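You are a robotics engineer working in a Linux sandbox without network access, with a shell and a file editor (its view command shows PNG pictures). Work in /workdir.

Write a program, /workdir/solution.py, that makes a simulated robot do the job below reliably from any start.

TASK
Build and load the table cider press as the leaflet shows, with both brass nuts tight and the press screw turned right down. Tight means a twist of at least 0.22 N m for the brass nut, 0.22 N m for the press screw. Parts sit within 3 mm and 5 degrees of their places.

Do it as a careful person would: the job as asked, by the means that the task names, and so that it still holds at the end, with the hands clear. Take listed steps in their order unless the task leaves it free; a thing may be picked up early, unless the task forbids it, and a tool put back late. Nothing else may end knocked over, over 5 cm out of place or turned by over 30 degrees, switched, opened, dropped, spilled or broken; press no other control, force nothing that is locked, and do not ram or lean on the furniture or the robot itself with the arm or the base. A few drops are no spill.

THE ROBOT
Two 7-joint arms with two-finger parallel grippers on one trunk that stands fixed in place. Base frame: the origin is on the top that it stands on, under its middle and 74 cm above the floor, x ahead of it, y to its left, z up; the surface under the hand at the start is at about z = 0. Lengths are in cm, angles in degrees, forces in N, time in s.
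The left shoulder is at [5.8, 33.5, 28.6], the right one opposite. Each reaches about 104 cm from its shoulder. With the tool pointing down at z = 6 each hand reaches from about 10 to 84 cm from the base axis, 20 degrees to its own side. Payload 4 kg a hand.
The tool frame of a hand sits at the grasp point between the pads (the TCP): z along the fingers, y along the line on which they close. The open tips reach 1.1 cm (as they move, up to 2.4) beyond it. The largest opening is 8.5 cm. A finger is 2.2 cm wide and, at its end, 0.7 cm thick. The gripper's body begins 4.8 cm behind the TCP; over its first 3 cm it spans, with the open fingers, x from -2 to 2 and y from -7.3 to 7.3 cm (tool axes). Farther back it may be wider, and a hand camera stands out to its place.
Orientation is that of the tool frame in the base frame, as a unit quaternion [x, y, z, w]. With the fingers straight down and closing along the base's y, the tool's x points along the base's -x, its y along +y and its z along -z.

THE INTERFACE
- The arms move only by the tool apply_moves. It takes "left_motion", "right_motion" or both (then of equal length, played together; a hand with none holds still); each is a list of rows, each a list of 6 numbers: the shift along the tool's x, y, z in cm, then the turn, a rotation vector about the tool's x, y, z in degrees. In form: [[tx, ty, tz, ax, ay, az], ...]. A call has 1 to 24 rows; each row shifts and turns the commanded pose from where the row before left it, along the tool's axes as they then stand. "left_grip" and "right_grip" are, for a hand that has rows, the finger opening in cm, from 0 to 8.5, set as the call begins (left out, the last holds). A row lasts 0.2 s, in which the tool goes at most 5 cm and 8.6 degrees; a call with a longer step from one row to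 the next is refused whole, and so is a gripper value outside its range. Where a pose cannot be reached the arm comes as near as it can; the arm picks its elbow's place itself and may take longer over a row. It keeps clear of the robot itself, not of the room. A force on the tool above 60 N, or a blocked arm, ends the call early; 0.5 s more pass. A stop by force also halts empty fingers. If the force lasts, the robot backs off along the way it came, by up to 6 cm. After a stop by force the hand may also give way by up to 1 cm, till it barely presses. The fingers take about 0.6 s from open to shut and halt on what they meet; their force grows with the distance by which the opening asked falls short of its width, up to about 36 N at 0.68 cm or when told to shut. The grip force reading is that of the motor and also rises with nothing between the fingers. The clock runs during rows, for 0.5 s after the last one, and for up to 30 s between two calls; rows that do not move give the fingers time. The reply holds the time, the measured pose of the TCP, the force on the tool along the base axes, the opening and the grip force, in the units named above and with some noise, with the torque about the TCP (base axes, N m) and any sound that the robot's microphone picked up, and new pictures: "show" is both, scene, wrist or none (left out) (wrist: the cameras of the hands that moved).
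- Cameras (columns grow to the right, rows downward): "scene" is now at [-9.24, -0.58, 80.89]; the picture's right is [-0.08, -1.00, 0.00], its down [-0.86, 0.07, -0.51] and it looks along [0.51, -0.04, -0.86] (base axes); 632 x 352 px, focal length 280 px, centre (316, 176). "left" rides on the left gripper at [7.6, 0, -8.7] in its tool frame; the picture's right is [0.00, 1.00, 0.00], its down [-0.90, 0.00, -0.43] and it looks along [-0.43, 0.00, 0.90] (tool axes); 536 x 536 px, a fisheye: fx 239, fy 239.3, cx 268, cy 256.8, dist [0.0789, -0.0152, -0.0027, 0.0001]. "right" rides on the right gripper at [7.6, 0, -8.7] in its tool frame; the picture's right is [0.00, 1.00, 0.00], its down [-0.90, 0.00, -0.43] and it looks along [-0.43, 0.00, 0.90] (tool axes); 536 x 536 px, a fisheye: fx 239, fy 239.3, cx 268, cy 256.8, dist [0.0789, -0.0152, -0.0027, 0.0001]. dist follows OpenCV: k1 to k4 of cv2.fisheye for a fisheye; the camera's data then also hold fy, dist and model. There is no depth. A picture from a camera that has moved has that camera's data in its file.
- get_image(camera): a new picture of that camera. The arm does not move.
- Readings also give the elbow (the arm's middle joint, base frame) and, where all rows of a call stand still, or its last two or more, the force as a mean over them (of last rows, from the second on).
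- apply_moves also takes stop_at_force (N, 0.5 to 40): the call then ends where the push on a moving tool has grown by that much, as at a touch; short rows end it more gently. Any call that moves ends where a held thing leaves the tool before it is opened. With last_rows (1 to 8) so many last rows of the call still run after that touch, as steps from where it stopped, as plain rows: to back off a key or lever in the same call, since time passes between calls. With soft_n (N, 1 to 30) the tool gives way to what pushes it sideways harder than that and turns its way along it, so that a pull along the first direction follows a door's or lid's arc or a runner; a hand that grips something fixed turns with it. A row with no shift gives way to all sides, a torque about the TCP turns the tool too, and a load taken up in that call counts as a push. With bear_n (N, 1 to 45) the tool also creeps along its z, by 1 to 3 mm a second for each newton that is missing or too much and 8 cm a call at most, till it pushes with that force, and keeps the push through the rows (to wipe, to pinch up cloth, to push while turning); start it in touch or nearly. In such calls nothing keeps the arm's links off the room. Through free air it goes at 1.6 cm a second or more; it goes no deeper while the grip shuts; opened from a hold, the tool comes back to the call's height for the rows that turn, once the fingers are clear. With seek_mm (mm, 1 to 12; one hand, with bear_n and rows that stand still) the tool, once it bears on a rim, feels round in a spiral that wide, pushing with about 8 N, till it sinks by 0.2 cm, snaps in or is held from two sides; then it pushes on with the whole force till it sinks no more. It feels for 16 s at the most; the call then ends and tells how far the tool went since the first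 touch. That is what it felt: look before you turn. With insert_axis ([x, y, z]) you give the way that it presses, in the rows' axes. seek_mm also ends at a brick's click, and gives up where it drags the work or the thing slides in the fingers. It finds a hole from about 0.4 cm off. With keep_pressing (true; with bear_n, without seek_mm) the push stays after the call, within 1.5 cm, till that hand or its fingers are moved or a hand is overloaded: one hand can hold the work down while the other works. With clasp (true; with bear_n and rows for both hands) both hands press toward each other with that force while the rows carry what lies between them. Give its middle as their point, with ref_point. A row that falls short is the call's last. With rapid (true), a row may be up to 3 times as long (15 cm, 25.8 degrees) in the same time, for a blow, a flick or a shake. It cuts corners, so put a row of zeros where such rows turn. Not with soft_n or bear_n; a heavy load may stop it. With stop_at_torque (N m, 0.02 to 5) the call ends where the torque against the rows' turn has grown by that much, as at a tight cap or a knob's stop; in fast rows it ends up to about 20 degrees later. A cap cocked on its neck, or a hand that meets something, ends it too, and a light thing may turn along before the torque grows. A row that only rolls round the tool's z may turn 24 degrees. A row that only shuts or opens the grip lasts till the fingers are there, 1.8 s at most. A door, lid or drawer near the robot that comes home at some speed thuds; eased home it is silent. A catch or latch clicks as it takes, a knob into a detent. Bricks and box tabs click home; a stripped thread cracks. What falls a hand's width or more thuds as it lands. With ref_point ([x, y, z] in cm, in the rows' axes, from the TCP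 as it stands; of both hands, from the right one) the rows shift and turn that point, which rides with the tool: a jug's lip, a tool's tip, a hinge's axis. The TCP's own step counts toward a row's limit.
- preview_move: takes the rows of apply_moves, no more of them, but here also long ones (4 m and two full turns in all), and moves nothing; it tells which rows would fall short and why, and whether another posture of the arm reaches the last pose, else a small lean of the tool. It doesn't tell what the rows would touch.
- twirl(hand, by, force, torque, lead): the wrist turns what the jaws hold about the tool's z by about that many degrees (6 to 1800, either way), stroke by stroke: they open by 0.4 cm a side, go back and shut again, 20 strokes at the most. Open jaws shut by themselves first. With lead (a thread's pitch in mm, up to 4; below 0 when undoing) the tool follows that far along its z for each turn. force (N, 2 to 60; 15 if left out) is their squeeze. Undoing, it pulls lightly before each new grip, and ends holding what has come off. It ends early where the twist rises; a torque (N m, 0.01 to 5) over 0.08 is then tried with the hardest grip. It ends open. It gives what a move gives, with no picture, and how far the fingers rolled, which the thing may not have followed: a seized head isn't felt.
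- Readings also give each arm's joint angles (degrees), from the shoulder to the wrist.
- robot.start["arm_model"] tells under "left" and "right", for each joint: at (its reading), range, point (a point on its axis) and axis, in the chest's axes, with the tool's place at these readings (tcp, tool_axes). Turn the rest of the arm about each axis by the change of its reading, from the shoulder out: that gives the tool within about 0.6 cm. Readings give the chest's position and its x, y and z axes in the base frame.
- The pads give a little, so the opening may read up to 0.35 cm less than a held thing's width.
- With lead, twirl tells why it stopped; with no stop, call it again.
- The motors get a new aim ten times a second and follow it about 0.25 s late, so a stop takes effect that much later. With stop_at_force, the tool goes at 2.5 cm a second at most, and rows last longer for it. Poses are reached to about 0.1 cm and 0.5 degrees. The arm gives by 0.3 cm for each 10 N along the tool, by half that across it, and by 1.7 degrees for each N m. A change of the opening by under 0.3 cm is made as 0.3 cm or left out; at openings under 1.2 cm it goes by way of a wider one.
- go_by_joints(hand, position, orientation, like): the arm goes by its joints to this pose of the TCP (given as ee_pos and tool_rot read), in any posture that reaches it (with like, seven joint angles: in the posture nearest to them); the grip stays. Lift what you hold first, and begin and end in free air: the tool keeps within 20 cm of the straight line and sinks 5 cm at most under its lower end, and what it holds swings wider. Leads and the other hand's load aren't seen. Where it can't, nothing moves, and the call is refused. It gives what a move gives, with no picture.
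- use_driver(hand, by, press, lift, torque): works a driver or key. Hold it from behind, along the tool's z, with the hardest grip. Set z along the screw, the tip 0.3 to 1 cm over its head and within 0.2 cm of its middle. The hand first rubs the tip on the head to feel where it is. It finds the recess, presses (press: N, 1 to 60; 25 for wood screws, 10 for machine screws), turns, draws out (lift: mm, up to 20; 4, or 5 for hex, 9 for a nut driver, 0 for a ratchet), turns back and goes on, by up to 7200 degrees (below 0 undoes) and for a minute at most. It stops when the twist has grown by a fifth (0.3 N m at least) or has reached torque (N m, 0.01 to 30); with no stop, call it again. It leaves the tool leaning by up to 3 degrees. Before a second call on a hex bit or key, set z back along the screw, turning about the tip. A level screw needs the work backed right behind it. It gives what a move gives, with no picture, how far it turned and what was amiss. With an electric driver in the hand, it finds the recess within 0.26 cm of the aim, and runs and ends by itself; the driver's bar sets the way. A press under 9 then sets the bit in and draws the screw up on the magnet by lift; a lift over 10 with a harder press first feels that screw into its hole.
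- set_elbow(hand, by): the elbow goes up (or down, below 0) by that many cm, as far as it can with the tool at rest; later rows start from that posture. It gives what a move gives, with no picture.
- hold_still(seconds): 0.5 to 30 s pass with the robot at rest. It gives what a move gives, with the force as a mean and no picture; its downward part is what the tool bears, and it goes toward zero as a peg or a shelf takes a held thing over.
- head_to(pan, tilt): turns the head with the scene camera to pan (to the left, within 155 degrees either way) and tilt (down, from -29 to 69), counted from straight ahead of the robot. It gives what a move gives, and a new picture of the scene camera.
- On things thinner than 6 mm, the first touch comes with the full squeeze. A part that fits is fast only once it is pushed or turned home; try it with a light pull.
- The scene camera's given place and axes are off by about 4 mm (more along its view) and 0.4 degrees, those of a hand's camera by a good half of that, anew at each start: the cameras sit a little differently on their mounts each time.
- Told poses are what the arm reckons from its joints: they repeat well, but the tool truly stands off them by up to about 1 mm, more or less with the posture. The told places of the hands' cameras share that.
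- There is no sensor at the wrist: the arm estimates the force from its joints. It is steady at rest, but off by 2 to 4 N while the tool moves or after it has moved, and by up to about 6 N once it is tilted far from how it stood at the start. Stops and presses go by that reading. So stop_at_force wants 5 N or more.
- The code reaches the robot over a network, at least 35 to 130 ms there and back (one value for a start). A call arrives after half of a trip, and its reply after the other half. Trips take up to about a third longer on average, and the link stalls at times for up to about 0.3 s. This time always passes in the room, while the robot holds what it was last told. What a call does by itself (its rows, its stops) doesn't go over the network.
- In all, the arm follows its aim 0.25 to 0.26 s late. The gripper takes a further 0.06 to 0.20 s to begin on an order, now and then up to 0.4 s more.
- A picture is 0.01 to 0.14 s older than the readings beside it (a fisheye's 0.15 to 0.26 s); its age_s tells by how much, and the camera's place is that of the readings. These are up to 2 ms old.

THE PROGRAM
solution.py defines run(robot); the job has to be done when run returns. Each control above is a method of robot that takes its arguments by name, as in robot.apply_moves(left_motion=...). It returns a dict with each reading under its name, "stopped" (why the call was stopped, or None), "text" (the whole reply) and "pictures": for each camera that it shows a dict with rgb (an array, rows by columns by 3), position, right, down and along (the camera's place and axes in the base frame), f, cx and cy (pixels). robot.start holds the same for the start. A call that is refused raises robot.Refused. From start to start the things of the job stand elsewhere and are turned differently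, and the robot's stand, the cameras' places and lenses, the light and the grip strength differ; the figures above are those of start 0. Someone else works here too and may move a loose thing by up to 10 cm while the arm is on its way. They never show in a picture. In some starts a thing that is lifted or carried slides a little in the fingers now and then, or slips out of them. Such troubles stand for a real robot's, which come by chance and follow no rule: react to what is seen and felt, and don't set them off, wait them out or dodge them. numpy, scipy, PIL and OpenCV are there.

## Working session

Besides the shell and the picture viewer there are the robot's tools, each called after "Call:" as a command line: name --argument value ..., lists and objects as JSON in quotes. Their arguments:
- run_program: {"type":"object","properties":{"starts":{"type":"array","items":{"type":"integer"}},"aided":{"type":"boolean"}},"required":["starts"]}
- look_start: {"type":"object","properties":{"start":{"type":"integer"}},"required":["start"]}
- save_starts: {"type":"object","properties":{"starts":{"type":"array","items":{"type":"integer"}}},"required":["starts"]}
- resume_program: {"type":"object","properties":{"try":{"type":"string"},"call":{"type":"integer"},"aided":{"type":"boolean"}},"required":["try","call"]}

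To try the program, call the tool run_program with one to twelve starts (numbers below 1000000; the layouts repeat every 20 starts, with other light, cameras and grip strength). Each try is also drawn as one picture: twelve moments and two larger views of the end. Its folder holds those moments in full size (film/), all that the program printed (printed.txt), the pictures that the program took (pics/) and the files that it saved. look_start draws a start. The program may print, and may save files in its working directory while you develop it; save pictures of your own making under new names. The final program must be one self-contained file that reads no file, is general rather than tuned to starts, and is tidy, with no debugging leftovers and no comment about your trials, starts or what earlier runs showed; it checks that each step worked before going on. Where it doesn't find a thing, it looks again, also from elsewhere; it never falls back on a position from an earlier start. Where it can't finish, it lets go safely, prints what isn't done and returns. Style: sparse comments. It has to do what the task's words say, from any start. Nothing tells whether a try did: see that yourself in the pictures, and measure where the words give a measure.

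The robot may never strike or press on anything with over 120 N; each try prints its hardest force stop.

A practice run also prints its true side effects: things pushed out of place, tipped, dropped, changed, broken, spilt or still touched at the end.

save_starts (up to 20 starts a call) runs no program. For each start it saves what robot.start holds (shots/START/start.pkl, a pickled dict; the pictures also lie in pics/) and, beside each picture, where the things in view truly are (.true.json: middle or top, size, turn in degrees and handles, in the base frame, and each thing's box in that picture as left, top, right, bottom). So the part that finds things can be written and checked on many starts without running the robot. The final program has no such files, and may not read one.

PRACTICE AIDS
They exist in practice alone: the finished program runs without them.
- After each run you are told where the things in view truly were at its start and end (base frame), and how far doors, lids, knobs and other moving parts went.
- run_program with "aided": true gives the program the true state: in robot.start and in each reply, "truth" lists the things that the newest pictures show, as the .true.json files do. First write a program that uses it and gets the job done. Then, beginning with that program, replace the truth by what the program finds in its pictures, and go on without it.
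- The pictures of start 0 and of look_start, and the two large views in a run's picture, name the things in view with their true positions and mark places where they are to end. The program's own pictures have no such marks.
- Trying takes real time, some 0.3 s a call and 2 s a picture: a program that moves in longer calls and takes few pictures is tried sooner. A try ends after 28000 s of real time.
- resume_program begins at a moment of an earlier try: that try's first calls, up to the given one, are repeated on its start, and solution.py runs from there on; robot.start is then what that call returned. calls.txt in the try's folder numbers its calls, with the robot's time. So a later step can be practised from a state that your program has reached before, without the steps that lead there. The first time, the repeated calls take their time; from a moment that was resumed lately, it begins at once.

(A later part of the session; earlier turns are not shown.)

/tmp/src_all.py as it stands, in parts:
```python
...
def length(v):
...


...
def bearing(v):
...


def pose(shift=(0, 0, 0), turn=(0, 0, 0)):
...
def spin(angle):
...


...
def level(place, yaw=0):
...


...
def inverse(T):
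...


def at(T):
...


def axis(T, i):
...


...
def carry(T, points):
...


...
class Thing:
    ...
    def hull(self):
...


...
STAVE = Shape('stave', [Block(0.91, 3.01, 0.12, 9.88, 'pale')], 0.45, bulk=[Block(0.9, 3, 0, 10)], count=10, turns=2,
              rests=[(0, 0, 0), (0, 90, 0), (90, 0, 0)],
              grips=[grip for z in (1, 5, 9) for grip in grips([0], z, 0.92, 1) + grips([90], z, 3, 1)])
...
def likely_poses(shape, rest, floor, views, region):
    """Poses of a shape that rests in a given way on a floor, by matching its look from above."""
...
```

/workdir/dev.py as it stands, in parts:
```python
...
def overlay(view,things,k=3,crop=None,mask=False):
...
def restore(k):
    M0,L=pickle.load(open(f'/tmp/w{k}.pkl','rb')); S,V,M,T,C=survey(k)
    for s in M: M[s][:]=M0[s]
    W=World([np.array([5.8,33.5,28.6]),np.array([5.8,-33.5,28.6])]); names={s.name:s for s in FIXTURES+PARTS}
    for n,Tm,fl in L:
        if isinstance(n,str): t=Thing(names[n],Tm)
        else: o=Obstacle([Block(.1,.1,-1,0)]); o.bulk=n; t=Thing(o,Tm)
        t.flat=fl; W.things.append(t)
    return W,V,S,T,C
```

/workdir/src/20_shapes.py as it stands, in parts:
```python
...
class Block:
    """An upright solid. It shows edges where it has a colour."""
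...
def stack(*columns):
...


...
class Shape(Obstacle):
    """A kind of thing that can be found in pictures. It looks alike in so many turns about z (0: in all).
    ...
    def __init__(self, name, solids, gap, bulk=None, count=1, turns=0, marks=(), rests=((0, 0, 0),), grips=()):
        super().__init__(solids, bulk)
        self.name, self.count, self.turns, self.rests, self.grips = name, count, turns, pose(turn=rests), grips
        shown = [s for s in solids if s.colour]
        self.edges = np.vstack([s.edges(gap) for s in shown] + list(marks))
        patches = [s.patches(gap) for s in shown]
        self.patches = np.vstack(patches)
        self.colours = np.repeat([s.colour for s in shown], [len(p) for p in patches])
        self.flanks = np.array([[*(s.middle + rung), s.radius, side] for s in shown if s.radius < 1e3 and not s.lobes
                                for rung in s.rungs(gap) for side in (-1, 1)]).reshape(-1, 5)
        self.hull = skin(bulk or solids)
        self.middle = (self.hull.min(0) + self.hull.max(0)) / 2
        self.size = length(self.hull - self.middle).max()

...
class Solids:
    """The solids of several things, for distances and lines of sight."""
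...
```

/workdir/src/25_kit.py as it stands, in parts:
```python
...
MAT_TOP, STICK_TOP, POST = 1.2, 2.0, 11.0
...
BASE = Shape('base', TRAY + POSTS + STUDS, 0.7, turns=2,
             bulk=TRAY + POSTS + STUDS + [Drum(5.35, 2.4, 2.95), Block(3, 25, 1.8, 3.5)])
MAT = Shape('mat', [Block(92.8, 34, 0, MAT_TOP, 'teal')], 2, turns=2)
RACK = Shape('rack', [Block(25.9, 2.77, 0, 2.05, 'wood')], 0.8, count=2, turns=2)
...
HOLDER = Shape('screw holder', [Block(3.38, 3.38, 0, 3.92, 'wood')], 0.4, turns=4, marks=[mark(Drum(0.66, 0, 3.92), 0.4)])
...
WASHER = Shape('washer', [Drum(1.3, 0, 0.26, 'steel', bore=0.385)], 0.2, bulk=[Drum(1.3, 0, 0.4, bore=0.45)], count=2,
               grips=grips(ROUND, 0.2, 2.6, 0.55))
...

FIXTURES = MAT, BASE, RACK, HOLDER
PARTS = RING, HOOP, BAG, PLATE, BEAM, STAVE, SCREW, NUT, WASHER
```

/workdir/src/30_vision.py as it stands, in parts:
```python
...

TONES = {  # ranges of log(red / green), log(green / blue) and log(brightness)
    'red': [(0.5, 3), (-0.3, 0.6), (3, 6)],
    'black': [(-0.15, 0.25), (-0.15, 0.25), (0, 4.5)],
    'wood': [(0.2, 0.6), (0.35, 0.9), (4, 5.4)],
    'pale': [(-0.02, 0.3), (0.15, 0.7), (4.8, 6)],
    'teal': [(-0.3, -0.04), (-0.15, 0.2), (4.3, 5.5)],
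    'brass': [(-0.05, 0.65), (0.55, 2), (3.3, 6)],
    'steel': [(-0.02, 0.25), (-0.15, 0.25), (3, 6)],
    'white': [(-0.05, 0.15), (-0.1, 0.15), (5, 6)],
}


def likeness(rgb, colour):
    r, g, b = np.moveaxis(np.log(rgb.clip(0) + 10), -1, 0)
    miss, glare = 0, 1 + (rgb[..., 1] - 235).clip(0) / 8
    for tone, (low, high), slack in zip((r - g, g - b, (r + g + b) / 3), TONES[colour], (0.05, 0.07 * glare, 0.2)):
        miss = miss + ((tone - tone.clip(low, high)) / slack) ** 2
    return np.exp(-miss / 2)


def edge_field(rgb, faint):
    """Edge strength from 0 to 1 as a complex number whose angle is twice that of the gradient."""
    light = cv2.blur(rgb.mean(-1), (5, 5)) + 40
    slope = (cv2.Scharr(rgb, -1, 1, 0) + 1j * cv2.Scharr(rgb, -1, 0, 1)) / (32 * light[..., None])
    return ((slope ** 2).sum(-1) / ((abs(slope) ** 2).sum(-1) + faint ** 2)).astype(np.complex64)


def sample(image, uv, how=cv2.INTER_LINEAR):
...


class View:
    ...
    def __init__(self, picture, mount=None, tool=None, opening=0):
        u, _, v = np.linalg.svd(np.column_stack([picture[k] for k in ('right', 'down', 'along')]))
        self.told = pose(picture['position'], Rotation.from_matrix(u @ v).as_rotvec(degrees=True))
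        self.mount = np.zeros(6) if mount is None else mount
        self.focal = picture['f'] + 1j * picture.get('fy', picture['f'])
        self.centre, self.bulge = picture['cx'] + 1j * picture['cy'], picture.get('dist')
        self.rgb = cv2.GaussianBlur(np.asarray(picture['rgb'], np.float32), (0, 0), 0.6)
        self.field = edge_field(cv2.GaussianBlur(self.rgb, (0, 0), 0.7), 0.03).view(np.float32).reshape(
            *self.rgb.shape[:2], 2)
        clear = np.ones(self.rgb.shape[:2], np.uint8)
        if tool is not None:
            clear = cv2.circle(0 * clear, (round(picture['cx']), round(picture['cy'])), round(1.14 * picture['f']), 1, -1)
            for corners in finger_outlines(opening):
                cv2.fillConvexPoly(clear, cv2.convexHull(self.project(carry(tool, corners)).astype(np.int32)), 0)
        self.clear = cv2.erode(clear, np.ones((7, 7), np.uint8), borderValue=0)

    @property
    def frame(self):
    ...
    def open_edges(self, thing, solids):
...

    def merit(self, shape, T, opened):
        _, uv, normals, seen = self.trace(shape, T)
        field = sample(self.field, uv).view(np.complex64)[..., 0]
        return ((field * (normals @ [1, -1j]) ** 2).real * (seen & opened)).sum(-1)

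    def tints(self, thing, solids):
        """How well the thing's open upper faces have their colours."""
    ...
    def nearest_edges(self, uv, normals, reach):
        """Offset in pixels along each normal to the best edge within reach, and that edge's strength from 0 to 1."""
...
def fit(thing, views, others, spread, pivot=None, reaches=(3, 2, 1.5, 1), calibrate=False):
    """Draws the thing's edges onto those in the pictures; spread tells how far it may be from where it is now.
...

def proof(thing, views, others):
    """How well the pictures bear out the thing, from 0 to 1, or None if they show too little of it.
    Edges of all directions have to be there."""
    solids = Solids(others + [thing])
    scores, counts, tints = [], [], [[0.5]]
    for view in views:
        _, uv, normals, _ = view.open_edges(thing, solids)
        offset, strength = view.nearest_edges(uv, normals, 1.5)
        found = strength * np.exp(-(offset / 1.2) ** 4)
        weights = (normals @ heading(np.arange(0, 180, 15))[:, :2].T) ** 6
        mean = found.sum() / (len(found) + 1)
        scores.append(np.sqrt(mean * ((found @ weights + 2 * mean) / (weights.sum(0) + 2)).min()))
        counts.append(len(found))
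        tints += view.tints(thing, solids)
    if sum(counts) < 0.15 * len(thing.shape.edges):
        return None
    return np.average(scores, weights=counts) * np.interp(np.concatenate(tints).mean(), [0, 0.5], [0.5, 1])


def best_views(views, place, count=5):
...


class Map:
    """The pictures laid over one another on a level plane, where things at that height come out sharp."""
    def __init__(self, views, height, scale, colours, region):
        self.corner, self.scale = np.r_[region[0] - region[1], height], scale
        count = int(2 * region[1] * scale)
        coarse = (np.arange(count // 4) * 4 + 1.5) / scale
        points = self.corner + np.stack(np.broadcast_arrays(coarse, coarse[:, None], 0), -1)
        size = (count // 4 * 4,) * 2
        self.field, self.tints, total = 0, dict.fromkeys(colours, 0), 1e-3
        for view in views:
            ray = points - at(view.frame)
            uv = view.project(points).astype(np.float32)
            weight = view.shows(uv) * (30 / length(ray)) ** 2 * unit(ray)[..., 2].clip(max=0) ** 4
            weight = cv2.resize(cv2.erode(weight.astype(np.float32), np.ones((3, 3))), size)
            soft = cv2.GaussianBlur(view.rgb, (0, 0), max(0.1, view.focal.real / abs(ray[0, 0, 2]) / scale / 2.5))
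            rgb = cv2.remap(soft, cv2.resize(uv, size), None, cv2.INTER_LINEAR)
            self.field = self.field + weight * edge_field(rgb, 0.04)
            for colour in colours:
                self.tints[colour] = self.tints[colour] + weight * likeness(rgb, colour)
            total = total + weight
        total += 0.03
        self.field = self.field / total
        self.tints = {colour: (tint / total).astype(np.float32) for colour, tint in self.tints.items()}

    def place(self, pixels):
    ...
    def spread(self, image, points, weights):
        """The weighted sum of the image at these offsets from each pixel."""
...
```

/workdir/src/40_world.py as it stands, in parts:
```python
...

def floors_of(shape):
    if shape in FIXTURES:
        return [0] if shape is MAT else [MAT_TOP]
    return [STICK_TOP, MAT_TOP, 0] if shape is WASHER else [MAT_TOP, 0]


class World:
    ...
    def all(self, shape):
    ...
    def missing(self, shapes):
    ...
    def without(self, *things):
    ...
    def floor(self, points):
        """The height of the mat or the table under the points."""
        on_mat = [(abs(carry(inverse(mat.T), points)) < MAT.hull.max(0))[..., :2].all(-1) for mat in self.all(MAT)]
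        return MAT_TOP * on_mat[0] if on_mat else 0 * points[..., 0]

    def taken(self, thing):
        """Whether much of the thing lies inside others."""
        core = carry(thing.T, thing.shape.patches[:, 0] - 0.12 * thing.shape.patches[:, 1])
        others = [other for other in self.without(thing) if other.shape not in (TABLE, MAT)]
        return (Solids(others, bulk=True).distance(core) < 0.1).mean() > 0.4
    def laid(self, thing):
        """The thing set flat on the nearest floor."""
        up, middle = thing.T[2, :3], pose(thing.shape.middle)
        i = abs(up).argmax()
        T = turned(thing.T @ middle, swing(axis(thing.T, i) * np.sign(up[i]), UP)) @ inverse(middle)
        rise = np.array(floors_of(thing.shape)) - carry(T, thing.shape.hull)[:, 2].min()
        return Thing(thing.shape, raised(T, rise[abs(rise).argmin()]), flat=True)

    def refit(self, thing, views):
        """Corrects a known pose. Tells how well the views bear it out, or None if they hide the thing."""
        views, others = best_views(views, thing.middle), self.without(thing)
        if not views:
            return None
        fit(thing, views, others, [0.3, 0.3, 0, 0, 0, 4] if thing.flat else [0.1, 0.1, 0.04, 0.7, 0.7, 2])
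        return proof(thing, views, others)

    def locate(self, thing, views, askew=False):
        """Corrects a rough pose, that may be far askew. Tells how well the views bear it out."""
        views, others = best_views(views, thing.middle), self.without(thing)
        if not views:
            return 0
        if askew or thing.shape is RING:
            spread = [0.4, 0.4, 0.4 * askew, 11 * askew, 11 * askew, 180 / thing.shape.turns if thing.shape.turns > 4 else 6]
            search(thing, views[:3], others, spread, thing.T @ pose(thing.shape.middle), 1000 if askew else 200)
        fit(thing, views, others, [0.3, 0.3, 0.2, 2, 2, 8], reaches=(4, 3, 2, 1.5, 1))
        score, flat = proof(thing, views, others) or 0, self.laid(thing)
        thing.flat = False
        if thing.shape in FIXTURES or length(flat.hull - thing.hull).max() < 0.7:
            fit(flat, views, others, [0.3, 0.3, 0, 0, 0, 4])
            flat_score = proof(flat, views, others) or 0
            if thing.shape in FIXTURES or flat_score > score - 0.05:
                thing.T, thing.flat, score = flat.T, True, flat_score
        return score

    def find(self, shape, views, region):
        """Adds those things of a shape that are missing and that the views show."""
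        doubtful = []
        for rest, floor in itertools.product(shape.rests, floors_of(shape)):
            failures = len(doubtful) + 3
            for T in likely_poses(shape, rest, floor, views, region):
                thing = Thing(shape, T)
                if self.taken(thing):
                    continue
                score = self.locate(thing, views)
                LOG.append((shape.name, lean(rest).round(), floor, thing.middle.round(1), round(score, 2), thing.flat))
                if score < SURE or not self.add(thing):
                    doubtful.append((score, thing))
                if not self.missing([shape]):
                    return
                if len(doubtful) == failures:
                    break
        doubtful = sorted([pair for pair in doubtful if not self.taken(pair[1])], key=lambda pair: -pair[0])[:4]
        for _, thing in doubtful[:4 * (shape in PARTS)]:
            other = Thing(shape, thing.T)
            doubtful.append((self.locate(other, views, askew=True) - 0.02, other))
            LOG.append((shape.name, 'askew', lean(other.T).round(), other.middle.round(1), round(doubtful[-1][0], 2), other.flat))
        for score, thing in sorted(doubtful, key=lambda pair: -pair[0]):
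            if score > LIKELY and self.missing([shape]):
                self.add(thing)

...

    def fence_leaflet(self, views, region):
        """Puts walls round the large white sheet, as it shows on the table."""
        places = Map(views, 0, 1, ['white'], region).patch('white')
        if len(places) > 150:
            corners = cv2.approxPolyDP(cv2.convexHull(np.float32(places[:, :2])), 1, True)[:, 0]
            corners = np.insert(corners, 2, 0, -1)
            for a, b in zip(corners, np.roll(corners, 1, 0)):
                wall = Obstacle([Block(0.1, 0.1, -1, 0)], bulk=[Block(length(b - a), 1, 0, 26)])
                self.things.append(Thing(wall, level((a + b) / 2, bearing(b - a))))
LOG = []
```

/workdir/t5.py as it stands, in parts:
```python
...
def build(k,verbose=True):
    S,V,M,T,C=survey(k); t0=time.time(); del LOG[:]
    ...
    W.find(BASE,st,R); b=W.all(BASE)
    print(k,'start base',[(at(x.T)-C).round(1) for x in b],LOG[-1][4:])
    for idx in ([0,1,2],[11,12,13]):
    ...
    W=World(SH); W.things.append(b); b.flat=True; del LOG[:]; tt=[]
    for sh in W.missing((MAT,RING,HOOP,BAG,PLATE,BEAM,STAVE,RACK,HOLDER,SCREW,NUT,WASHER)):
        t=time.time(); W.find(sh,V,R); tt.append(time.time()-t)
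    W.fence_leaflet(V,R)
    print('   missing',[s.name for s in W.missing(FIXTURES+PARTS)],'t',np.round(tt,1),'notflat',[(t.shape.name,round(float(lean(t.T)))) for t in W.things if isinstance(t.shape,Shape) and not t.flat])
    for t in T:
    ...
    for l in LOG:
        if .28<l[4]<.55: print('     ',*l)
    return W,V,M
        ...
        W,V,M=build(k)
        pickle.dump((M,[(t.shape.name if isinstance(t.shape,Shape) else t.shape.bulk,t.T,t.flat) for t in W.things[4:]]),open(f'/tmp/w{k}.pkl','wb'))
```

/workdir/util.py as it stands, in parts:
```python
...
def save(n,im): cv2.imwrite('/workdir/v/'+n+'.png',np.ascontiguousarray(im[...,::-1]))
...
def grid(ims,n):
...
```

```bash
cd /workdir && python3 - <<'EOF'
s=open('src/25_kit.py').read()
s=s.replace("MAT = Shape('mat', [Block(92.8, 34, 0, MAT_TOP, 'teal')], 2, turns=2)","MAT = Shape('mat', [Block(93.7, 35, 0.95, 1.05, 'teal')], 2, bulk=[Block(93.7, 35, 0, MAT_TOP)], turns=2)")
open('src/25_kit.py','w').write(s)
s=open('src/20_shapes.py').read()
s=s.replace("self.name, self.count, self.turns, self.rests, self.grips = name, count, turns, pose(turn=rests), grips","self.name, self.gap, self.count, self.turns, self.grips = name, gap, count, turns, grips\n        self.rests = pose(turn=rests)")
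open('src/20_shapes.py','w').write(s)
s=open('src/30_vision.py').read()
a=s.index("TONES = "); b=s.index("def edge_field")
s=s[:a]+'''TONES = {  # ranges of log(red / green), log(green / blue) and log(brightness)
    'red': [(0.5, 3), (-0.3, 0.6), (3, 6)],
    'black': [(-0.15, 0.25), (-0.15, 0.25), (0, 4.5)],
    'wood': [(0.17, 0.6), (0.28, 0.8), (4, 5.4)],
    'pale': [(0, 0.31), (0.19, 0.6), (4.7, 6)],
    'teal': [(-0.3, -0.04), (-0.15, 0.2), (4.3, 5.5)],
    'brass': [(-0.02, 0.65), (0.65, 2), (3.3, 6)],
    'steel': [(-0.02, 0.28), (-0.1, 0.33), (3, 6)],
    'white': [(-0.03, 0.15), (-0.1, 0.15), (5, 6)],
}


def likeness(rgb, colour):
    r, g, b = np.moveaxis(np.log(rgb.clip(0) + 10), -1, 0)
    miss, glare = 0, (rgb[..., 1] - 235).clip(0) / 30
    for tone, (low, high), slack in zip((r - g, g - b, (r + g + b) / 3), TONES[colour], (0.035, 0.05 + glare, 0.2)):
        miss = miss + ((tone - tone.clip(low, high)) / slack) ** 2
    return np.exp(-miss / 2)


'''+s[b:]
s=s.replace('''        self.clear = cv2.erode(clear, np.ones((7, 7), np.uint8), borderValue=0)
''','''        self.clear = cv2.erode(clear, np.ones((7, 7), np.uint8), borderValue=0)
        self.strange = np.ones_like(clear)
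''')
s=s.replace('''    def merit(self''','''    def explain(self, things):
        """Strikes out the edges that known things account for."""
        solids = Solids(things)
        self.strange[:] = 1
        for thing in things:
            if isinstance(thing.shape, Shape):
                points, uv, normals, _ = self.open_edges(thing, solids)
                half = 0.5 * thing.shape.gap * self.focal.real / length(carry(thing.T, points) - at(self.frame))
                along = normals[:, ::-1] * [1, -1] * half[:, None]
                cv2.polylines(self.strange, np.int32(np.stack([uv - along, uv + along], 1).round()), False, 0, 2)

    def merit(self''')
s=s.replace("def proof(thing, views, others):","def proof(thing, views, others, new=False):")
s=s.replace("    Edges of all directions have to be there.","    Edges of all directions have to be there, and those of a new thing must not be known ones.")
s=s.replace('''        found = strength * np.exp(-(offset / 1.2) ** 4)
''','''        found = strength * np.exp(-(offset / 1.2) ** 4)
        if new:
            found *= sample(view.strange, uv + offset[:, None] * normals, cv2.INTER_NEAREST)
''')
s=s.replace("np.interp(np.concatenate(tints).mean(), [0, 0.5], [0.5, 1])","np.interp(np.concatenate(tints).mean(), [0, 0.5], [0.3, 1])")
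s=s.replace('''            rgb = cv2.remap(soft, cv2.resize(uv, size), None, cv2.INTER_LINEAR)
            self.field = self.field + weight * edge_field(rgb, 0.04)
''','''            rgb, strange = [cv2.remap(image, cv2.resize(uv, size), None, cv2.INTER_LINEAR) for image in (soft, view.strange)]
            self.field = self.field + weight * strange * edge_field(rgb, 0.04)
''')
open('src/30_vision.py','w').write(s)
s=open('src/40_world.py').read()
s=s.replace("def locate(self, thing, views, askew=False):","def locate(self, thing, views, askew=False):")
s=s.replace('''        views, others = best_views(views, thing.middle), self.without(thing)
        if not views:
            return 0
''','''        views, others, new = best_views(views, thing.middle), self.without(thing), thing not in self.things
        if not views:
            return 0
''')
s=s.replace("score, flat = proof(thing, views, others) or 0","score, flat = proof(thing, views, others, new) or 0").replace("flat_score = proof(flat, views, others) or 0","flat_score = proof(flat, views, others, new) or 0")
s=s.replace('''            failures = len(doubtful) + 3
''','''            failures = len(doubtful) + 3
            for view in views:
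                view.explain(self.things)
''')
open('src/40_world.py','w').write(s)
EOF
sed -i 's/(MAT,RING,HOOP,BAG,PLATE,BEAM,STAVE,RACK,HOLDER,SCREW,NUT,WASHER)/(MAT,RING,HOOP,BAG,PLATE,BEAM,RACK,STAVE,HOLDER,NUT,WASHER,SCREW)/; s/if .28<l\[4\]<.55/if .25<l[4]<.5/' t5.py
export OMP_NUM_THREADS=1 OPENBLAS_NUM_THREADS=1; (python3 t5.py 20 24 26 21 > /tmp/o1 2>&1 & python3 t5.py 25 29 30 22 > /tmp/o2 2>&1; wait); cat /tmp/o1 /tmp/o2
```

```text
20 start base [array([-0.1, -0.1, -0. ])] (np.float64(0.16), True)
   missing ['screw holder'] t [ 0.4  0.4  0.3  0.5  0.4  0.4  0.5  1.8  1.3  1.1  1.  10.2] notflat []
      rack 0.0 1.2 [17.5  9.5  2.2] 0.48 True
      press screw 0.0 1.2 [39.3 15.9  5.8] 0.46 True
      press screw 0.0 0 [39.4 15.8  4.6] 0.26 True
      press screw askew 0.0 [39.3 15.9  5.8] 0.44 True
      press screw askew 0.0 [39.3 15.9  5.8] 0.44 True
24 start base [array([-0.1,  0.1, -0. ])] (np.float64(0.15), True)
   missing [] t [ 0.6  0.5  0.3  0.5  0.4  0.5  0.7 10.7  1.2  3.1  4.  10.2] notflat [('pressing plate', 10), ('brass nut', 16), ('washer', 14), ('press screw', 74)]
      mat 0.0 0 [46.4 -4.8  0.6] 0.49 True
      mat 0.0 0 [36.3  5.4  0.6] 0.42 True
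      mat 0.0 0 [ 55.9 -14.3   0.6] 0.39 True
      stave 0.0 0 [ 9.8 17.1  5. ] 0.35 True
      stave 90.0 0 [ 26.8 -29.8   0.4] 0.35 True
      brass nut 0.0 0 [37.7 31.2  0.8] 0.27 True
      brass nut askew 16.0 [37.6 31.   1. ] 0.41 False
      brass nut askew 13.0 [37.6 31.   1.4] 0.29 False
      washer 0.0 1.2 [25.1 33.6  1.7] 0.47 False
      washer 0.0 1.2 [57.   8.6  1.4] 0.28 True
      washer 0.0 1.2 [64.3  1.2  1.4] 0.32 True
      washer 0.0 0 [57.3  9.   0.2] 0.27 True
      washer askew 0.0 [25.1 33.6  2.2] 0.47 True
      washer askew 0.0 [64.2  1.2  1.4] 0.3 True
      washer askew 0.0 [57.   8.6  1.4] 0.28 True
26 start base [array([-0.1,  0.1, -0. ])] (np.float64(0.08), True)
   missing [] t [ 0.6  0.5  0.3  0.5  0.5  0.4  0.7 10.9  1.2  3.1  1.  10.3] notflat [('brass nut', 0), ('press screw', 89)]
      mat 0.0 0 [46.6 -4.9  0.6] 0.48 True
      mat 0.0 0 [36.3  5.4  0.6] 0.49 True
      mat 0.0 0 [ 56.2 -14.5   0.6] 0.38 True
      rack 0.0 1.2 [17.3  9.6  2.2] 0.41 True
      stave 0.0 1.2 [12.6 23.4  6.2] 0.49 True
      stave 0.0 0 [12.7 23.4  5. ] 0.32 True
      stave 90.0 1.2 [ 21.4 -33.3   1.7] 0.26 True
      stave 90.0 1.2 [ 31.  -39.    1.6] 0.36 True
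      stave 90.0 0 [ 20.9 -34.2   0.4] 0.3 True
      stave 90.0 0 [ 1.4 24.   0.4] 0.31 True
      stave askew 91.0 [ 30.8 -39.2   2.2] 0.36 False
      stave askew 0.0 [12.6 23.4  6.2] 0.49 True
      stave askew 85.0 [ 1.2 24.1  0. ] 0.33 False
      brass nut 0.0 0 [43.  26.5  0.7] 0.4 False
      brass nut askew 9.0 [43.2 26.7  0.6] 0.38 False
      press screw 76.0 1.2 [34.5 10.   2.9] 0.35 False
      press screw 76.0 0 [34.5 10.   2.4] 0.29 False
21 start base [array([-0. ,  0.1,  0. ])] (np.float64(0.65), True)
   missing ['screw holder'] t [ 0.6  0.5  0.3  0.5  0.5  0.4  0.5 11.   1.3  1.1  3.9 10.2] notflat []
      mat 0.0 0 [53.1  2.9  0.6] 0.38 True
      mat 0.0 0 [43.5 12.6  0.6] 0.44 True
      mat 0.0 0 [35.9 20.1  0.6] 0.34 True
      stave 90.0 1.2 [ 37.9 -25.5   1.6] 0.26 True
      stave 90.0 0 [ 37.8 -26.5   0.4] 0.34 True
      stave askew 90.0 [ 37.8 -26.6   0.4] 0.32 True
      stave askew 88.0 [ 37.7 -26.2   1.1] 0.34 False
      screw holder 0.0 1.2 [22.5 40.2  3.2] 0.32 True
      washer 0.0 1.2 [32.4 41.2  1.4] 0.44 True
      washer 0.0 1.2 [64.  15.7  1.4] 0.3 True
      washer 0.0 0 [64.5 16.2  0.2] 0.31 True
      washer 0.0 0 [ 53.5 -55.    0.2] 0.28 True
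      washer 0.0 0 [ 54.7 -57.3   0.2] 0.33 True
      washer askew 0.0 [32.3 40.9  2.2] 0.49 True
      washer askew 0.0 [32.3 40.9  2.2] 0.49 True
      washer askew 15.0 [ 54.6 -57.1   0.7] 0.33 False
      washer askew 17.0 [64.2 16.   0.4] 0.37 False
      press screw 0.0 1.2 [46.3 23.1  5.8] 0.48 True
      press screw 0.0 0 [46.3 23.1  5.8] 0.48 True
      press screw askew 0.0 [46.3 23.1  5.8] 0.46 True
      press screw askew 0.0 [46.3 23.1  5.8] 0.46 True
25 start base [array([-0.2, -0.3, -0. ])] (np.float64(0.55), True)
   missing [] t [ 0.6  0.5  0.3  0.5  0.5  0.4  0.6  8.5  1.2  1.1  1.  10.4] notflat [('press screw', 74)]
      mat 0.0 0 [46.6 -4.8  0.6] 0.47 True
      mat 0.0 0 [36.9  5.8  0.6] 0.27 True
      mat 0.0 0 [ 55.8 -14.1   0.6] 0.31 True
      stave 90.0 1.2 [ 28.3 -30.2   1.6] 0.28 True
      stave 90.0 0 [ 28.3 -31.2   0.4] 0.41 True
29 start base [array([-0. , -0.4, -0. ])] (np.float64(0.67), True)
   missing [] t [0.6 0.5 0.3 0.5 0.5 0.4 0.7 4.7 1.1 1.  1.  9.8] notflat [('stave', 87), ('press screw', 74)]
      mat 0.0 0 [46.5 -4.9  0.6] 0.42 True
      mat 0.0 0 [41.8 -0.1  0.6] 0.38 True
      mat 0.0 0 [36.1  5.6  0.6] 0.32 True
      press screw 76.0 0 [41.8 22.   2.8] 0.45 False
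30 start base [array([-0. , -0.2,  0. ])] (np.float64(0.64), True)
   missing ['stave'] t [ 0.6  0.5  1.9  0.5  0.5  0.5  0.5 10.8  1.2  1.1  4.1 10.3] notflat [('top hoop', 7), ('stave', 89), ('brass nut', 2), ('press screw', 74)]
   far press stave [ 35.  -12.9   0.5] 0.7 90
   far press stave [40.7 10.6  6.2] 10.5 0
      mat 0.0 0 [52.8  3.2  0.6] 0.41 True
      mat 0.0 0 [48.9  7.1  0.6] 0.44 True
      top hoop 0.0 1.2 [ 93.5 -23.1   2.2] 0.31 True
      top hoop 0.0 0 [ 94.2 -23.5   1.2] 0.34 False
      washer 0.0 2.0 [28.  36.4  2.2] 0.48 True
      washer 0.0 2.0 [41.5 18.3  2.2] 0.34 True
      washer 0.0 1.2 [28.  36.5  1.4] 0.46 True
      washer 0.0 1.2 [64.  15.7  1.4] 0.3 True
      washer 0.0 0 [28.1 36.7  0.2] 0.43 True
      washer askew 0.0 [28.  36.4  2.2] 0.45 True
      washer askew 0.0 [28.  36.4  2.2] 0.46 True
      washer askew 0.0 [28.1 36.7  0.2] 0.41 True
      washer askew 0.0 [42.2 18.1  2.2] 0.3 True
      press screw 76.0 1.2 [42.6 21.9  3.1] 0.44 False
      press screw 76.0 0 [42.4 22.1  2.4] 0.42 False
22 start base [array([ 0. , -0.3, -0. ])] (np.float64(0.65), True)
   missing [] t [ 0.6  0.5  1.8  0.5  0.5  0.4  0.6 11.2  1.2  1.1  1.1 10.2] notflat [('top hoop', 8), ('beam', 2), ('press screw', 74)]
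      mat 0.0 0 [36.1  5.8  0.6] 0.42 True
      mat 0.0 0 [ 55.9 -14.3   0.6] 0.39 True
      top hoop 0.0 1.2 [ 84.6 -25.7   2. ] 0.37 False
      top hoop 0.0 0 [ 85.  -25.5   1. ] 0.32 True
      stave 0.0 0 [38.3  9.8  5.6] 0.46 False
      stave 90.0 0 [ 26.7 -29.5   0.4] 0.32 True
      stave 90.0 0 [ 29.2 -27.7   0.3] 0.31 False
      stave askew 90.0 [ 26.7 -29.5   0.4] 0.3 True
      press screw 76.0 1.2 [41.8 18.5  3. ] 0.47 False
      press screw 76.0 0 [41.9 18.5  2.6] 0.4 False
```

```bash
cd /workdir && cat > c3.py <<'EOF'
from dev import *
import sys
ims=[]
for k,ps in eval(sys.argv[1]):
    W,V,S,T,C=restore(k)
    for p in ps:
        for v in best_views(V,np.array(p))[:4]: ims.append(overlay(v,W.things,2,(p,220)))
save('a',grid(ims,8))
EOF
python3 c3.py "((30,[(40.7,10.6,6),(35,-12.9,.5)]),(25,[(28.3,-31.2,.4)]),(22,[(38.3,9.7,6)]),(24,[(37.6,31,1)]),(26,[(43,26.5,.7),(31,-39,1.6),(12.6,23.4,6)]))"
```

```text
(no output)
```

View /workdir/v/a.png

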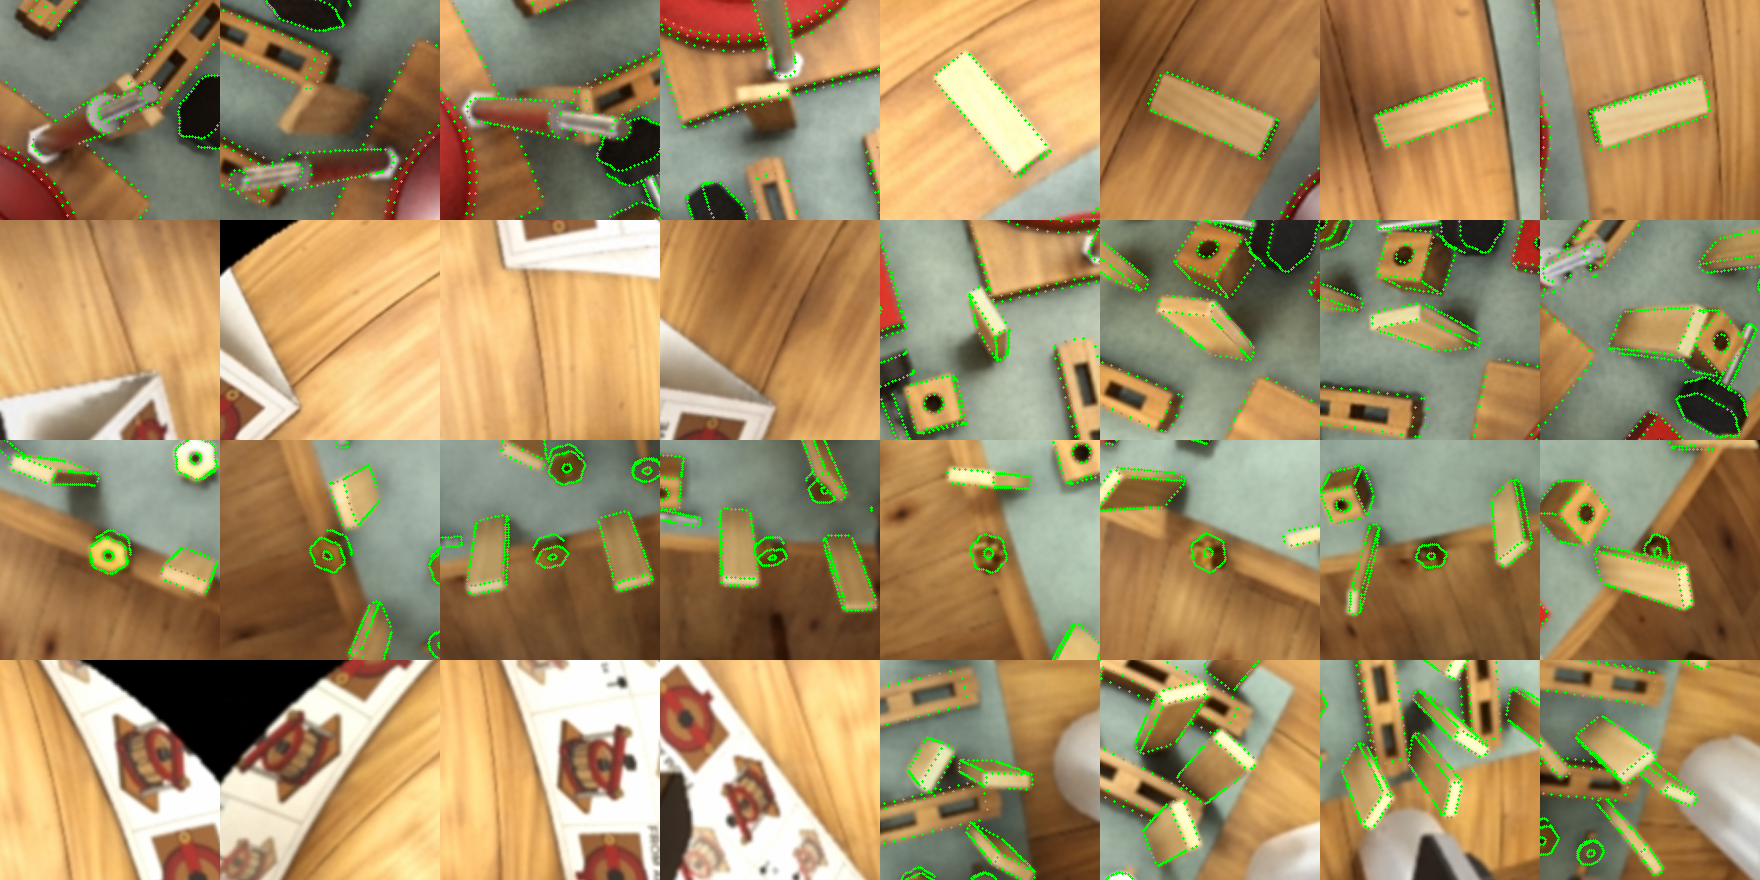

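```bash
cd /workdir && python3 - <<'EOF'
s=open('src/30_vision.py').read()
s=s.replace('''        offset, strength = view.nearest_edges(uv, normals, 1.5)
        found = strength * np.exp(-(offset / 1.2) ** 4)
''','''        offset, strength = view.nearest_edges(uv, normals, 1.5)
        one, other = [sample(view.rgb, uv + (offset[:, None] + side) * normals) for side in (-2.5, 2.5)]
        step = (length(one - other) / ((one + other).mean(-1) / 2 + 40)) ** 2
        found = np.sqrt(strength) * step / (step + 0.1 ** 2) * np.exp(-(offset / 1.2) ** 4)
''')
open('src/30_vision.py','w').write(s)
s=open('src/40_world.py').read()
s=s.replace('''def floors_of(shape):
    if shape in FIXTURES:
        return [0] if shape is MAT else [MAT_TOP]
    return [STICK_TOP, MAT_TOP, 0] if shape is WASHER else [MAT_TOP, 0]
''','''def floors_for(shape):
    return [STICK_TOP] * (shape is WASHER) + [MAT_TOP] + [0] * (shape in PARTS)
''')
s=s.replace('''        on_mat = [(abs(carry(inverse(mat.T), points)) < MAT.hull.max(0))[..., :2].all(-1) for mat in self.all(MAT)]
        return MAT_TOP * on_mat[0] if on_mat else 0 * points[..., 0]
''','''        on_mat = [(abs(carry(inverse(mat.T), points)) < MAT.hull.max(0))[..., :2].all(-1) for mat in self.all(MAT)]
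        return MAT_TOP * on_mat[0] if on_mat else np.full(points.shape[:-1], MAT_TOP)

    def floors_under(self, thing):
        floors = set(self.floor(thing.hull))
        return list(floors) + [STICK_TOP] * (thing.shape is WASHER and MAT_TOP in floors)
''')
s=s.replace("rise = np.array(floors_of(thing.shape))","rise = np.array(self.floors_under(thing))")
s=s.replace("itertools.product(shape.rests, floors_of(shape))","itertools.product(shape.rests, floors_for(shape))")
s=s.replace('''                if self.taken(thing):
                    continue
''','''                if floor not in self.floors_under(thing) or self.taken(thing):
                    continue
''')
s=s.replace("failures = len(doubtful) + 3","failures = len(doubtful) + 4")
s=s.replace('''    def fence_leaflet(''','''    def find_mat(self, views, region):
        plan = Map(views, MAT_TOP, 2, ['teal'], region)
        inside = np.stack(np.broadcast_arrays(*np.ix_(*[np.arange(-half, half, 0.5) for half in MAT.hull.max(0)[:2]]), 0), -1)
        cover = np.array([plan.spread(plan.tints['teal'], carry(spin(yaw), inside.reshape(-1, 3)), 1) for yaw in range(180)])
        yaw, row, column = np.unravel_index(cover.argmax(), cover.shape)
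        mat = Thing(MAT, level(plan.place([column, row]) * [1, 1, 0], yaw), flat=True)
        fit(mat, views, self.things, [0.5, 0.5, 0, 0, 0, 1], reaches=(6, 4, 3, 2))
        self.things.append(mat)

    def fence_leaflet(''')
open('src/40_world.py','w').write(s)
s=open('src/25_kit.py').read()
s=s.replace("FIXTURES = MAT, BASE, RACK, HOLDER","FIXTURES = BASE, RACK, HOLDER")
open('src/25_kit.py','w').write(s)
s=open('t5.py').read()
s=s.replace("    for sh in W.missing((MAT,","    W.find_mat(V,R); W.fence_leaflet(V,R); m=W.all(MAT)[0]; print('   mat',(at(m.T)-C).round(1),bearing(axis(m.T,0)).round(1),'walls',len(W.things)-6)\n    for sh in W.missing((").replace("    W.fence_leaflet(V,R)\n","")
s=s.replace("    print(k,'start base',[(at(x.T)-C).round(1) for x in b],LOG[-1][4:])","    print(k,'start base',[(at(x.T)-C).round(1) for x in b],max(l[4] for l in LOG))").replace("if .25<l[4]<.5","if .28<l[4]<.45")
s=s.replace("(t.shape.name if isinstance(t.shape,Shape) else t.shape.bulk","(t.shape.name if isinstance(t.shape,Shape) else t.shape.bulk")
open('t5.py','w').write(s)
s=open('dev.py').read(); s=s.replace("for s in FIXTURES+PARTS}","for s in FIXTURES+PARTS+(MAT,)}"); open('dev.py','w').write(s)
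EOF
export OMP_NUM_THREADS=1 OPENBLAS_NUM_THREADS=1; (python3 t5.py 20 24 26 21 23 27 28 31 > /tmp/o1 2>&1 & python3 t5.py 25 29 30 22 32 33 34 35 > /tmp/o2 2>&1; wait); cat /tmp/o1 /tmp/o2 | cut -c1-200
```

```text
20 start base [array([-0.1, -0.1, -0. ])] 0.37
   mat [ 3.6  3.4 -1.2] 134.9 walls 7
   missing ['screw holder'] t [ 0.5  0.3  0.5  0.5  0.5  0.7 11.7  1.5  1.1  4.4 11.1] notflat []
      stave 90.0 0 [ 26.3 -29.2   0.5] 0.3 True
      screw holder 0.0 1.2 [39.2 15.8  3.2] 0.31 True
      washer 0.0 2.0 [24.4 23.6  2.2] 0.29 True
      press screw askew 0.0 [39.3 15.9  5.8] 0.43 True
24 start base [array([-0.1,  0.1, -0. ])] 0.43
   mat [ 3.5  3.5 -1.2] 134.9 walls 6
   missing [] t [ 0.5  0.3  0.5  2.4  0.4  0.7 11.2  1.2  3.2  4.4 11. ] notflat [('pressing plate', 10), ('brass nut', 16), ('washer', 14), ('press screw', 74)]
      brass nut askew 16.0 [37.6 31.   1. ] 0.38 False
      washer 0.0 1.2 [59.2  6.3  1.4] 0.31 True
      washer askew 0.0 [59.2  6.3  1.4] 0.29 True
26 start base [array([-0.1,  0.1, -0. ])] 0.45
   mat [ 3.6  3.4 -1.2] 134.8 walls 5
   missing [] t [ 0.5  0.3  0.5  2.7  0.4  0.7 11.   1.2  3.2  4.5 11.2] notflat [('brass nut', 0), ('press screw', 89)]
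      rack 0.0 1.2 [17.3  9.6  2.2] 0.4 True
      stave 0.0 1.2 [12.6 23.4  6.2] 0.44 True
      brass nut 0.0 0 [43.  26.5  0.7] 0.37 False
      brass nut askew 9.0 [43.2 26.7  0.6] 0.35 False
      washer 0.0 1.2 [64.3  1.1  1.4] 0.3 True
      washer askew 17.0 [64.3  1.1  1. ] 0.33 False
      press screw 76.0 1.2 [34.5 10.   2.9] 0.34 False
21 start base [array([-0. ,  0.1,  0. ])] 0.63
   mat [ 3.6  3.6 -1.2] 135.0 walls 7
   missing ['stave'] t [ 0.5  0.3  0.5  0.5  0.5  0.6 12.4  1.7  1.3  5.1 12.3] notflat []
   far press stave [26.7 18.6  6.2] 5.11 0
      washer 0.0 1.2 [32.4 41.2  1.4] 0.39 True
      washer 0.0 0 [64.5 16.2  0.2] 0.29 True
      washer 0.0 0 [ 54.7 -57.3   0.2] 0.32 True
      washer askew 0.0 [32.3 40.9  2.2] 0.44 True
      washer askew 0.0 [32.3 40.9  2.2] 0.44 True
      washer askew 15.0 [ 54.6 -57.1   0.7] 0.3 False
      washer askew 0.0 [64.4 16.1  0.2] 0.29 True
      press screw askew 9.0 [-8.8  0.3  5.1] 0.32 False
23 start base [array([-0.6,  0.1,  0. ])] 0.46
   mat [ 3.5  3.6 -1.2] 135.1 walls 9
   missing ['washer'] t [ 0.5  0.4  0.5  0.5  0.5  0.6 12.1  1.3  1.2  4.6 11.8] notflat [('stave', 86), ('press screw', 74)]
   far press stave [19.4 24.8  6.2] 4.19 0
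   far washer [25.1 33.6  2.2] 5.95 0
      stave 90.0 0 [ 32.3 -37.5   0.4] 0.36 True
      stave askew 86.0 [ 32.3 -37.5   0. ] 0.41 False
      washer 0.0 1.2 [22.4 23.7  1.4] 0.3 True
      washer askew 0.0 [22.4 23.7  1.4] 0.29 True
      washer askew 19.0 [64.   1.3  1.3] 0.33 False
27 start base [array([ 0.1, -0.2,  0. ])] 0.7
   mat [ 3.5  3.6 -1.2] 135.0 walls 8
   missing ['screw holder'] t [ 0.5  1.   0.5  0.5  0.5  0.9  7.5  1.5  3.7  5.  11.9] notflat [('top hoop', 6), ('pressing plate', 10)]
      top hoop 0.0 1.2 [ 85.6 -27.2   1.9] 0.34 False
      brass nut 0.0 1.2 [35.3 21.5  2. ] 0.42 True
      brass nut askew 0.0 [35.3 21.5  2. ] 0.39 True
      washer 0.0 1.2 [57.   8.6  1.4] 0.29 True
28 start base [array([-0.1, -0.1, -0. ])] 0.42
   mat [ 3.5  3.6 -1.2] 135.0 walls 7
   missing [] t [ 0.5  0.4  0.5  0.5  0.6  0.8 12.2  1.2  1.3  5.1 11.9] notflat [('press screw', 75)]
      washer 0.0 1.2 [20.8 29.4  1.7] 0.37 False
      washer askew 0.0 [20.9 29.4  2.2] 0.44 True
      washer askew 0.0 [20.9 29.4  2.2] 0.44 True
31 start base [array([-0.1, -0.3,  0. ])] 0.52
   mat [ 3.5  3.6 -1.2] 135.0 walls 7
   missing [] t [ 0.5  0.4  0.5  2.6  0.5  0.5  1.8  1.2  1.1  4.3 10.6] notflat [('pressing plate', 12), ('press screw', 74)]
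      pressing plate 0.0 1.2 [ 73.5 -44.5   3.1] 0.44 True
      pressing plate 0.0 0 [ 73.5 -44.6   3.1] 0.43 True
      washer 0.0 2.0 [18.3 14.2  2.2] 0.36 True
      washer 0.0 1.2 [18.1 14.5  1.4] 0.32 True
      washer askew 0.0 [18.3 14.2  2.2] 0.36 True
      washer askew 0.0 [17.9 14.3  1.4] 0.36 True
      press screw 76.0 1.2 [34.  15.5  2.9] 0.42 False
25 start base [array([-0.2, -0.3, -0. ])] 0.54
   mat [ 3.6  3.4 -1.2] 134.9 walls 7
   missing [] t [ 0.5  0.3  0.5  0.5  0.5  0.8 10.4  1.2  1.1  1.1 11.1] notflat [('stave', 90), ('press screw', 74)]
      stave 90.0 0 [ 28.3 -31.2   0.4] 0.31 True
29 start base [array([-0. , -0.4, -0. ])] 0.65
   mat [ 3.6  3.4 -1.2] 135.0 walls 10
   missing [] t [ 0.5  0.4  0.5  2.9  0.5  0.8  6.7  1.2  1.1  1.1 10.8] notflat [('stave', 87), ('stave', 89), ('press screw', 74)]
      rack 0.0 1.2 [10.3 16.5  2.2] 0.33 True
      press screw 76.0 0 [41.8 22.   2.8] 0.4 False
30 start base [array([-0. , -0.2,  0. ])] 0.62
   mat [ 3.6  3.5 -1.2] 135.0 walls 7
   missing [] t [ 0.5  2.1  0.5  0.5  0.5  0.8 11.5  1.1  1.1  4.1 10.4] notflat [('top hoop', 7), ('brass nut', 2), ('press screw', 74)]
      top hoop 0.0 1.2 [ 93.5 -23.1   2.2] 0.29 True
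      top hoop 0.0 0 [ 94.2 -23.5   1.2] 0.31 False
      stave 90.0 0 [ 37.5 -26.3   0.4] 0.31 True
      stave askew 96.0 [ 37.4 -26.4  -0. ] 0.3 False
      washer 0.0 2.0 [41.5 18.3  2.2] 0.3 True
      washer 0.0 1.2 [28.  36.5  1.4] 0.44 True
      washer askew 0.0 [28.  36.4  2.2] 0.44 True
      washer askew 19.0 [63.7 15.4  1.5] 0.31 False
      press screw 76.0 1.2 [42.6 21.9  3.1] 0.42 False
      press screw askew 13.0 [-5.6  0.6  4.6] 0.35 False
22 start base [array([ 0. , -0.3, -0. ])] 0.62
   mat [ 3.6  3.5 -1.2] 134.9 walls 7
   missing [] t [ 0.5  2.1  0.5  0.5  0.5  0.8 12.   1.2  1.2  1.2 12.4] notflat [('top hoop', 8), ('beam', 2), ('press screw', 74)]
      top hoop 0.0 1.2 [ 84.6 -25.7   2. ] 0.36 False
      top hoop 0.0 0 [ 85.  -25.5   1. ] 0.32 True
      press screw 76.0 1.2 [41.8 18.5  3. ] 0.43 False
32 start base [array([-0.1, -0.3,  0. ])] 0.54
   mat [ 3.4  3.6 -1.2] 135.1 walls 8
   missing [] t [0.6 0.4 0.6 0.6 0.6 0.6 2.3 1.4 1.3 1.2 7.3] notflat [('press screw', 74)]
33 start base [array([-0.2,  0.2, -0. ])] 0.62
   mat [ 3.5  3.6 -1.2] 135.0 walls 7
   missing [] t [ 0.6  0.4  0.6  0.5  0.5  0.9  2.   1.3  1.2  1.1 11.3] notflat [('press screw', 87)]
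      press screw 76.0 1.2 [34.  12.5  3.3] 0.4 False
34 start base [array([-0.1, -0.2,  0. ])] 0.53
   mat [ 3.5  3.5 -1.2] 134.9 walls 6
   missing [] t [ 0.5  0.4  0.5  0.5  0.5  0.5  2.   1.3  1.3  5.1 11.8] notflat [('stave', 0), ('stave', 0), ('press screw', 74)]
      washer 0.0 1.2 [20.7 29.4  1.7] 0.43 False
      press screw 76.0 1.2 [43.1 16.9  3.1] 0.29 False
      press screw askew 81.0 [43.  16.8  2.9] 0.29 False
      press screw askew 10.0 [-9.2  0.6  5.1] 0.34 False
35 start base [array([-0.,  0.,  0.])] 0.65
   mat [ 3.4  3.6 -1.2] 135.0 walls 7
   missing ['stave'] t [ 0.5  0.4  0.5  0.5  0.5  0.8 12.2  1.3  1.2  1.1 11.6] notflat [('top hoop', 0), ('press screw', 65)]
   far press stave [22.4 12.1  6.2] 5.24 0
      stave 90.0 0 [ 25.8 -28.6   0.4] 0.35 True
      stave askew 0.0 [22.5 -2.5  6.2] 0.37 True
      press screw askew 11.0 [-5.6  0.5  4.9] 0.41 False
```

```bash
cd /workdir && cat > c6.py <<'EOF'
from dev import *
R=(np.array([48,-2]),58)
for k,p in ((21,(26.7,18.6,6.2)),(23,(19.4,24.8,6.2)),(35,(22.4,12.1,6.2)),(30,(40.7,10.6,6.2)),(26,(12.6,23.4,6.2))):
    W,V,S,T,C=restore(k); p=np.array(p); W.things=[t for t in W.things if not(t.shape is STAVE and length(t.middle-p)<1)]
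    for ex in (0,1,2):
        for v in V: v.explain([t for t in W.things if ex==2 or t.shape is not STAVE] if ex else W.things[:3])
        P=likely_poses(STAVE,STAVE.rests[0],1.2,V,R); d=[length((at(x)-p)[:2]) for x in P]; i=int(np.argmin(d)); th=Thing(STAVE,P[i])
        print(k,ex,'rank',i,len(P),round(d[i],2),'taken',W.taken(th),round(W.locate(th,V),2),th.middle,th.flat,[round(proof(th,[v],W.things,True) or 0,2) for v in best_views(V,p)])
EOF
python3 c6.py; python3 c3.py "((21,[(26.7,18.6,6.2)]),(23,[(19.4,24.8,6.2),(25.1,33.6,2.2)]),(35,[(22.4,12.1,6.2)]))"
```

```text
21 0 rank 9 60 0.22 taken False 0.74 [26.74 18.7   6.2 ] True [np.float64(0.71), np.float64(0.78), np.float64(0.82), np.float64(0.63), np.float64(0.71)]
21 1 rank 9 60 0.22 taken False 0.62 [26.74 18.7   6.2 ] True [np.float64(0.56), np.float64(0.7), np.float64(0.7), np.float64(0.53), np.float64(0.54)]
21 2 rank 0 60 0.1 taken False 0.61 [26.74 18.7   6.2 ] True [np.float64(0.56), np.float64(0.7), np.float64(0.7), np.float64(0.53), np.float64(0.5)]
23 0 rank 8 60 0.28 taken True 0.61 [19.3  24.77  6.2 ] True [np.float64(0.77), np.float64(0.67), np.float64(0.56), np.float64(0.56), 0]
23 1 rank 7 60 0.28 taken True 0.58 [19.3  24.77  6.2 ] True [np.float64(0.74), np.float64(0.67), np.float64(0.54), np.float64(0.5), 0]
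23 2 rank 0 60 0.28 taken True 0.56 [19.3  24.77  6.2 ] True [np.float64(0.74), np.float64(0.67), np.float64(0.54), np.float64(0.43), 0]
35 0 rank 7 60 0.1 taken False 0.72 [22.28 12.05  6.2 ] True [np.float64(0.81), np.float64(0.85), np.float64(0.76), np.float64(0.82), np.float64(0.03)]
35 1 rank 9 60 0.1 taken False 0.58 [22.28 12.05  6.2 ] True [np.float64(0.7), np.float64(0.73), np.float64(0.64), np.float64(0.54), np.float64(0.03)]
35 2 rank 0 60 0.1 taken False 0.58 [22.28 12.05  6.2 ] True [np.float64(0.7), np.float64(0.73), np.float64(0.64), np.float64(0.51), np.float64(0.03)]
30 0 rank 10 60 0.1 taken False 0.64 [40.75 10.57  6.2 ] True [np.float64(0.64), np.float64(0.58), np.float64(0.65), np.float64(0.68), np.float64(0.68)]
30 1 rank 18 60 0.1 taken False 0.54 [40.75 10.57  6.2 ] True [np.float64(0.48), np.float64(0.55), np.float64(0.42), np.float64(0.6), np.float64(0.63)]
30 2 rank 10 60 0.1 taken False 0.54 [40.75 10.57  6.2 ] True [np.float64(0.48), np.float64(0.55), np.float64(0.42), np.float64(0.6), np.float64(0.63)]
26 0 rank 0 60 0.28 taken False 0.56 [12.64 23.35  6.2 ] True [np.float64(0.44), np.float64(0.67), np.float64(0.57), np.float64(0.6)]
26 1 rank 1 60 0.28 taken False 0.5 [12.64 23.35  6.2 ] True [np.float64(0.37), np.float64(0.61), np.float64(0.52), np.float64(0.54)]
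26 2 rank 0 60 0.28 taken False 0.5 [12.64 23.35  6.2 ] True [np.float64(0.37), np.float64(0.61), np.float64(0.52), np.float64(0.52)]
```

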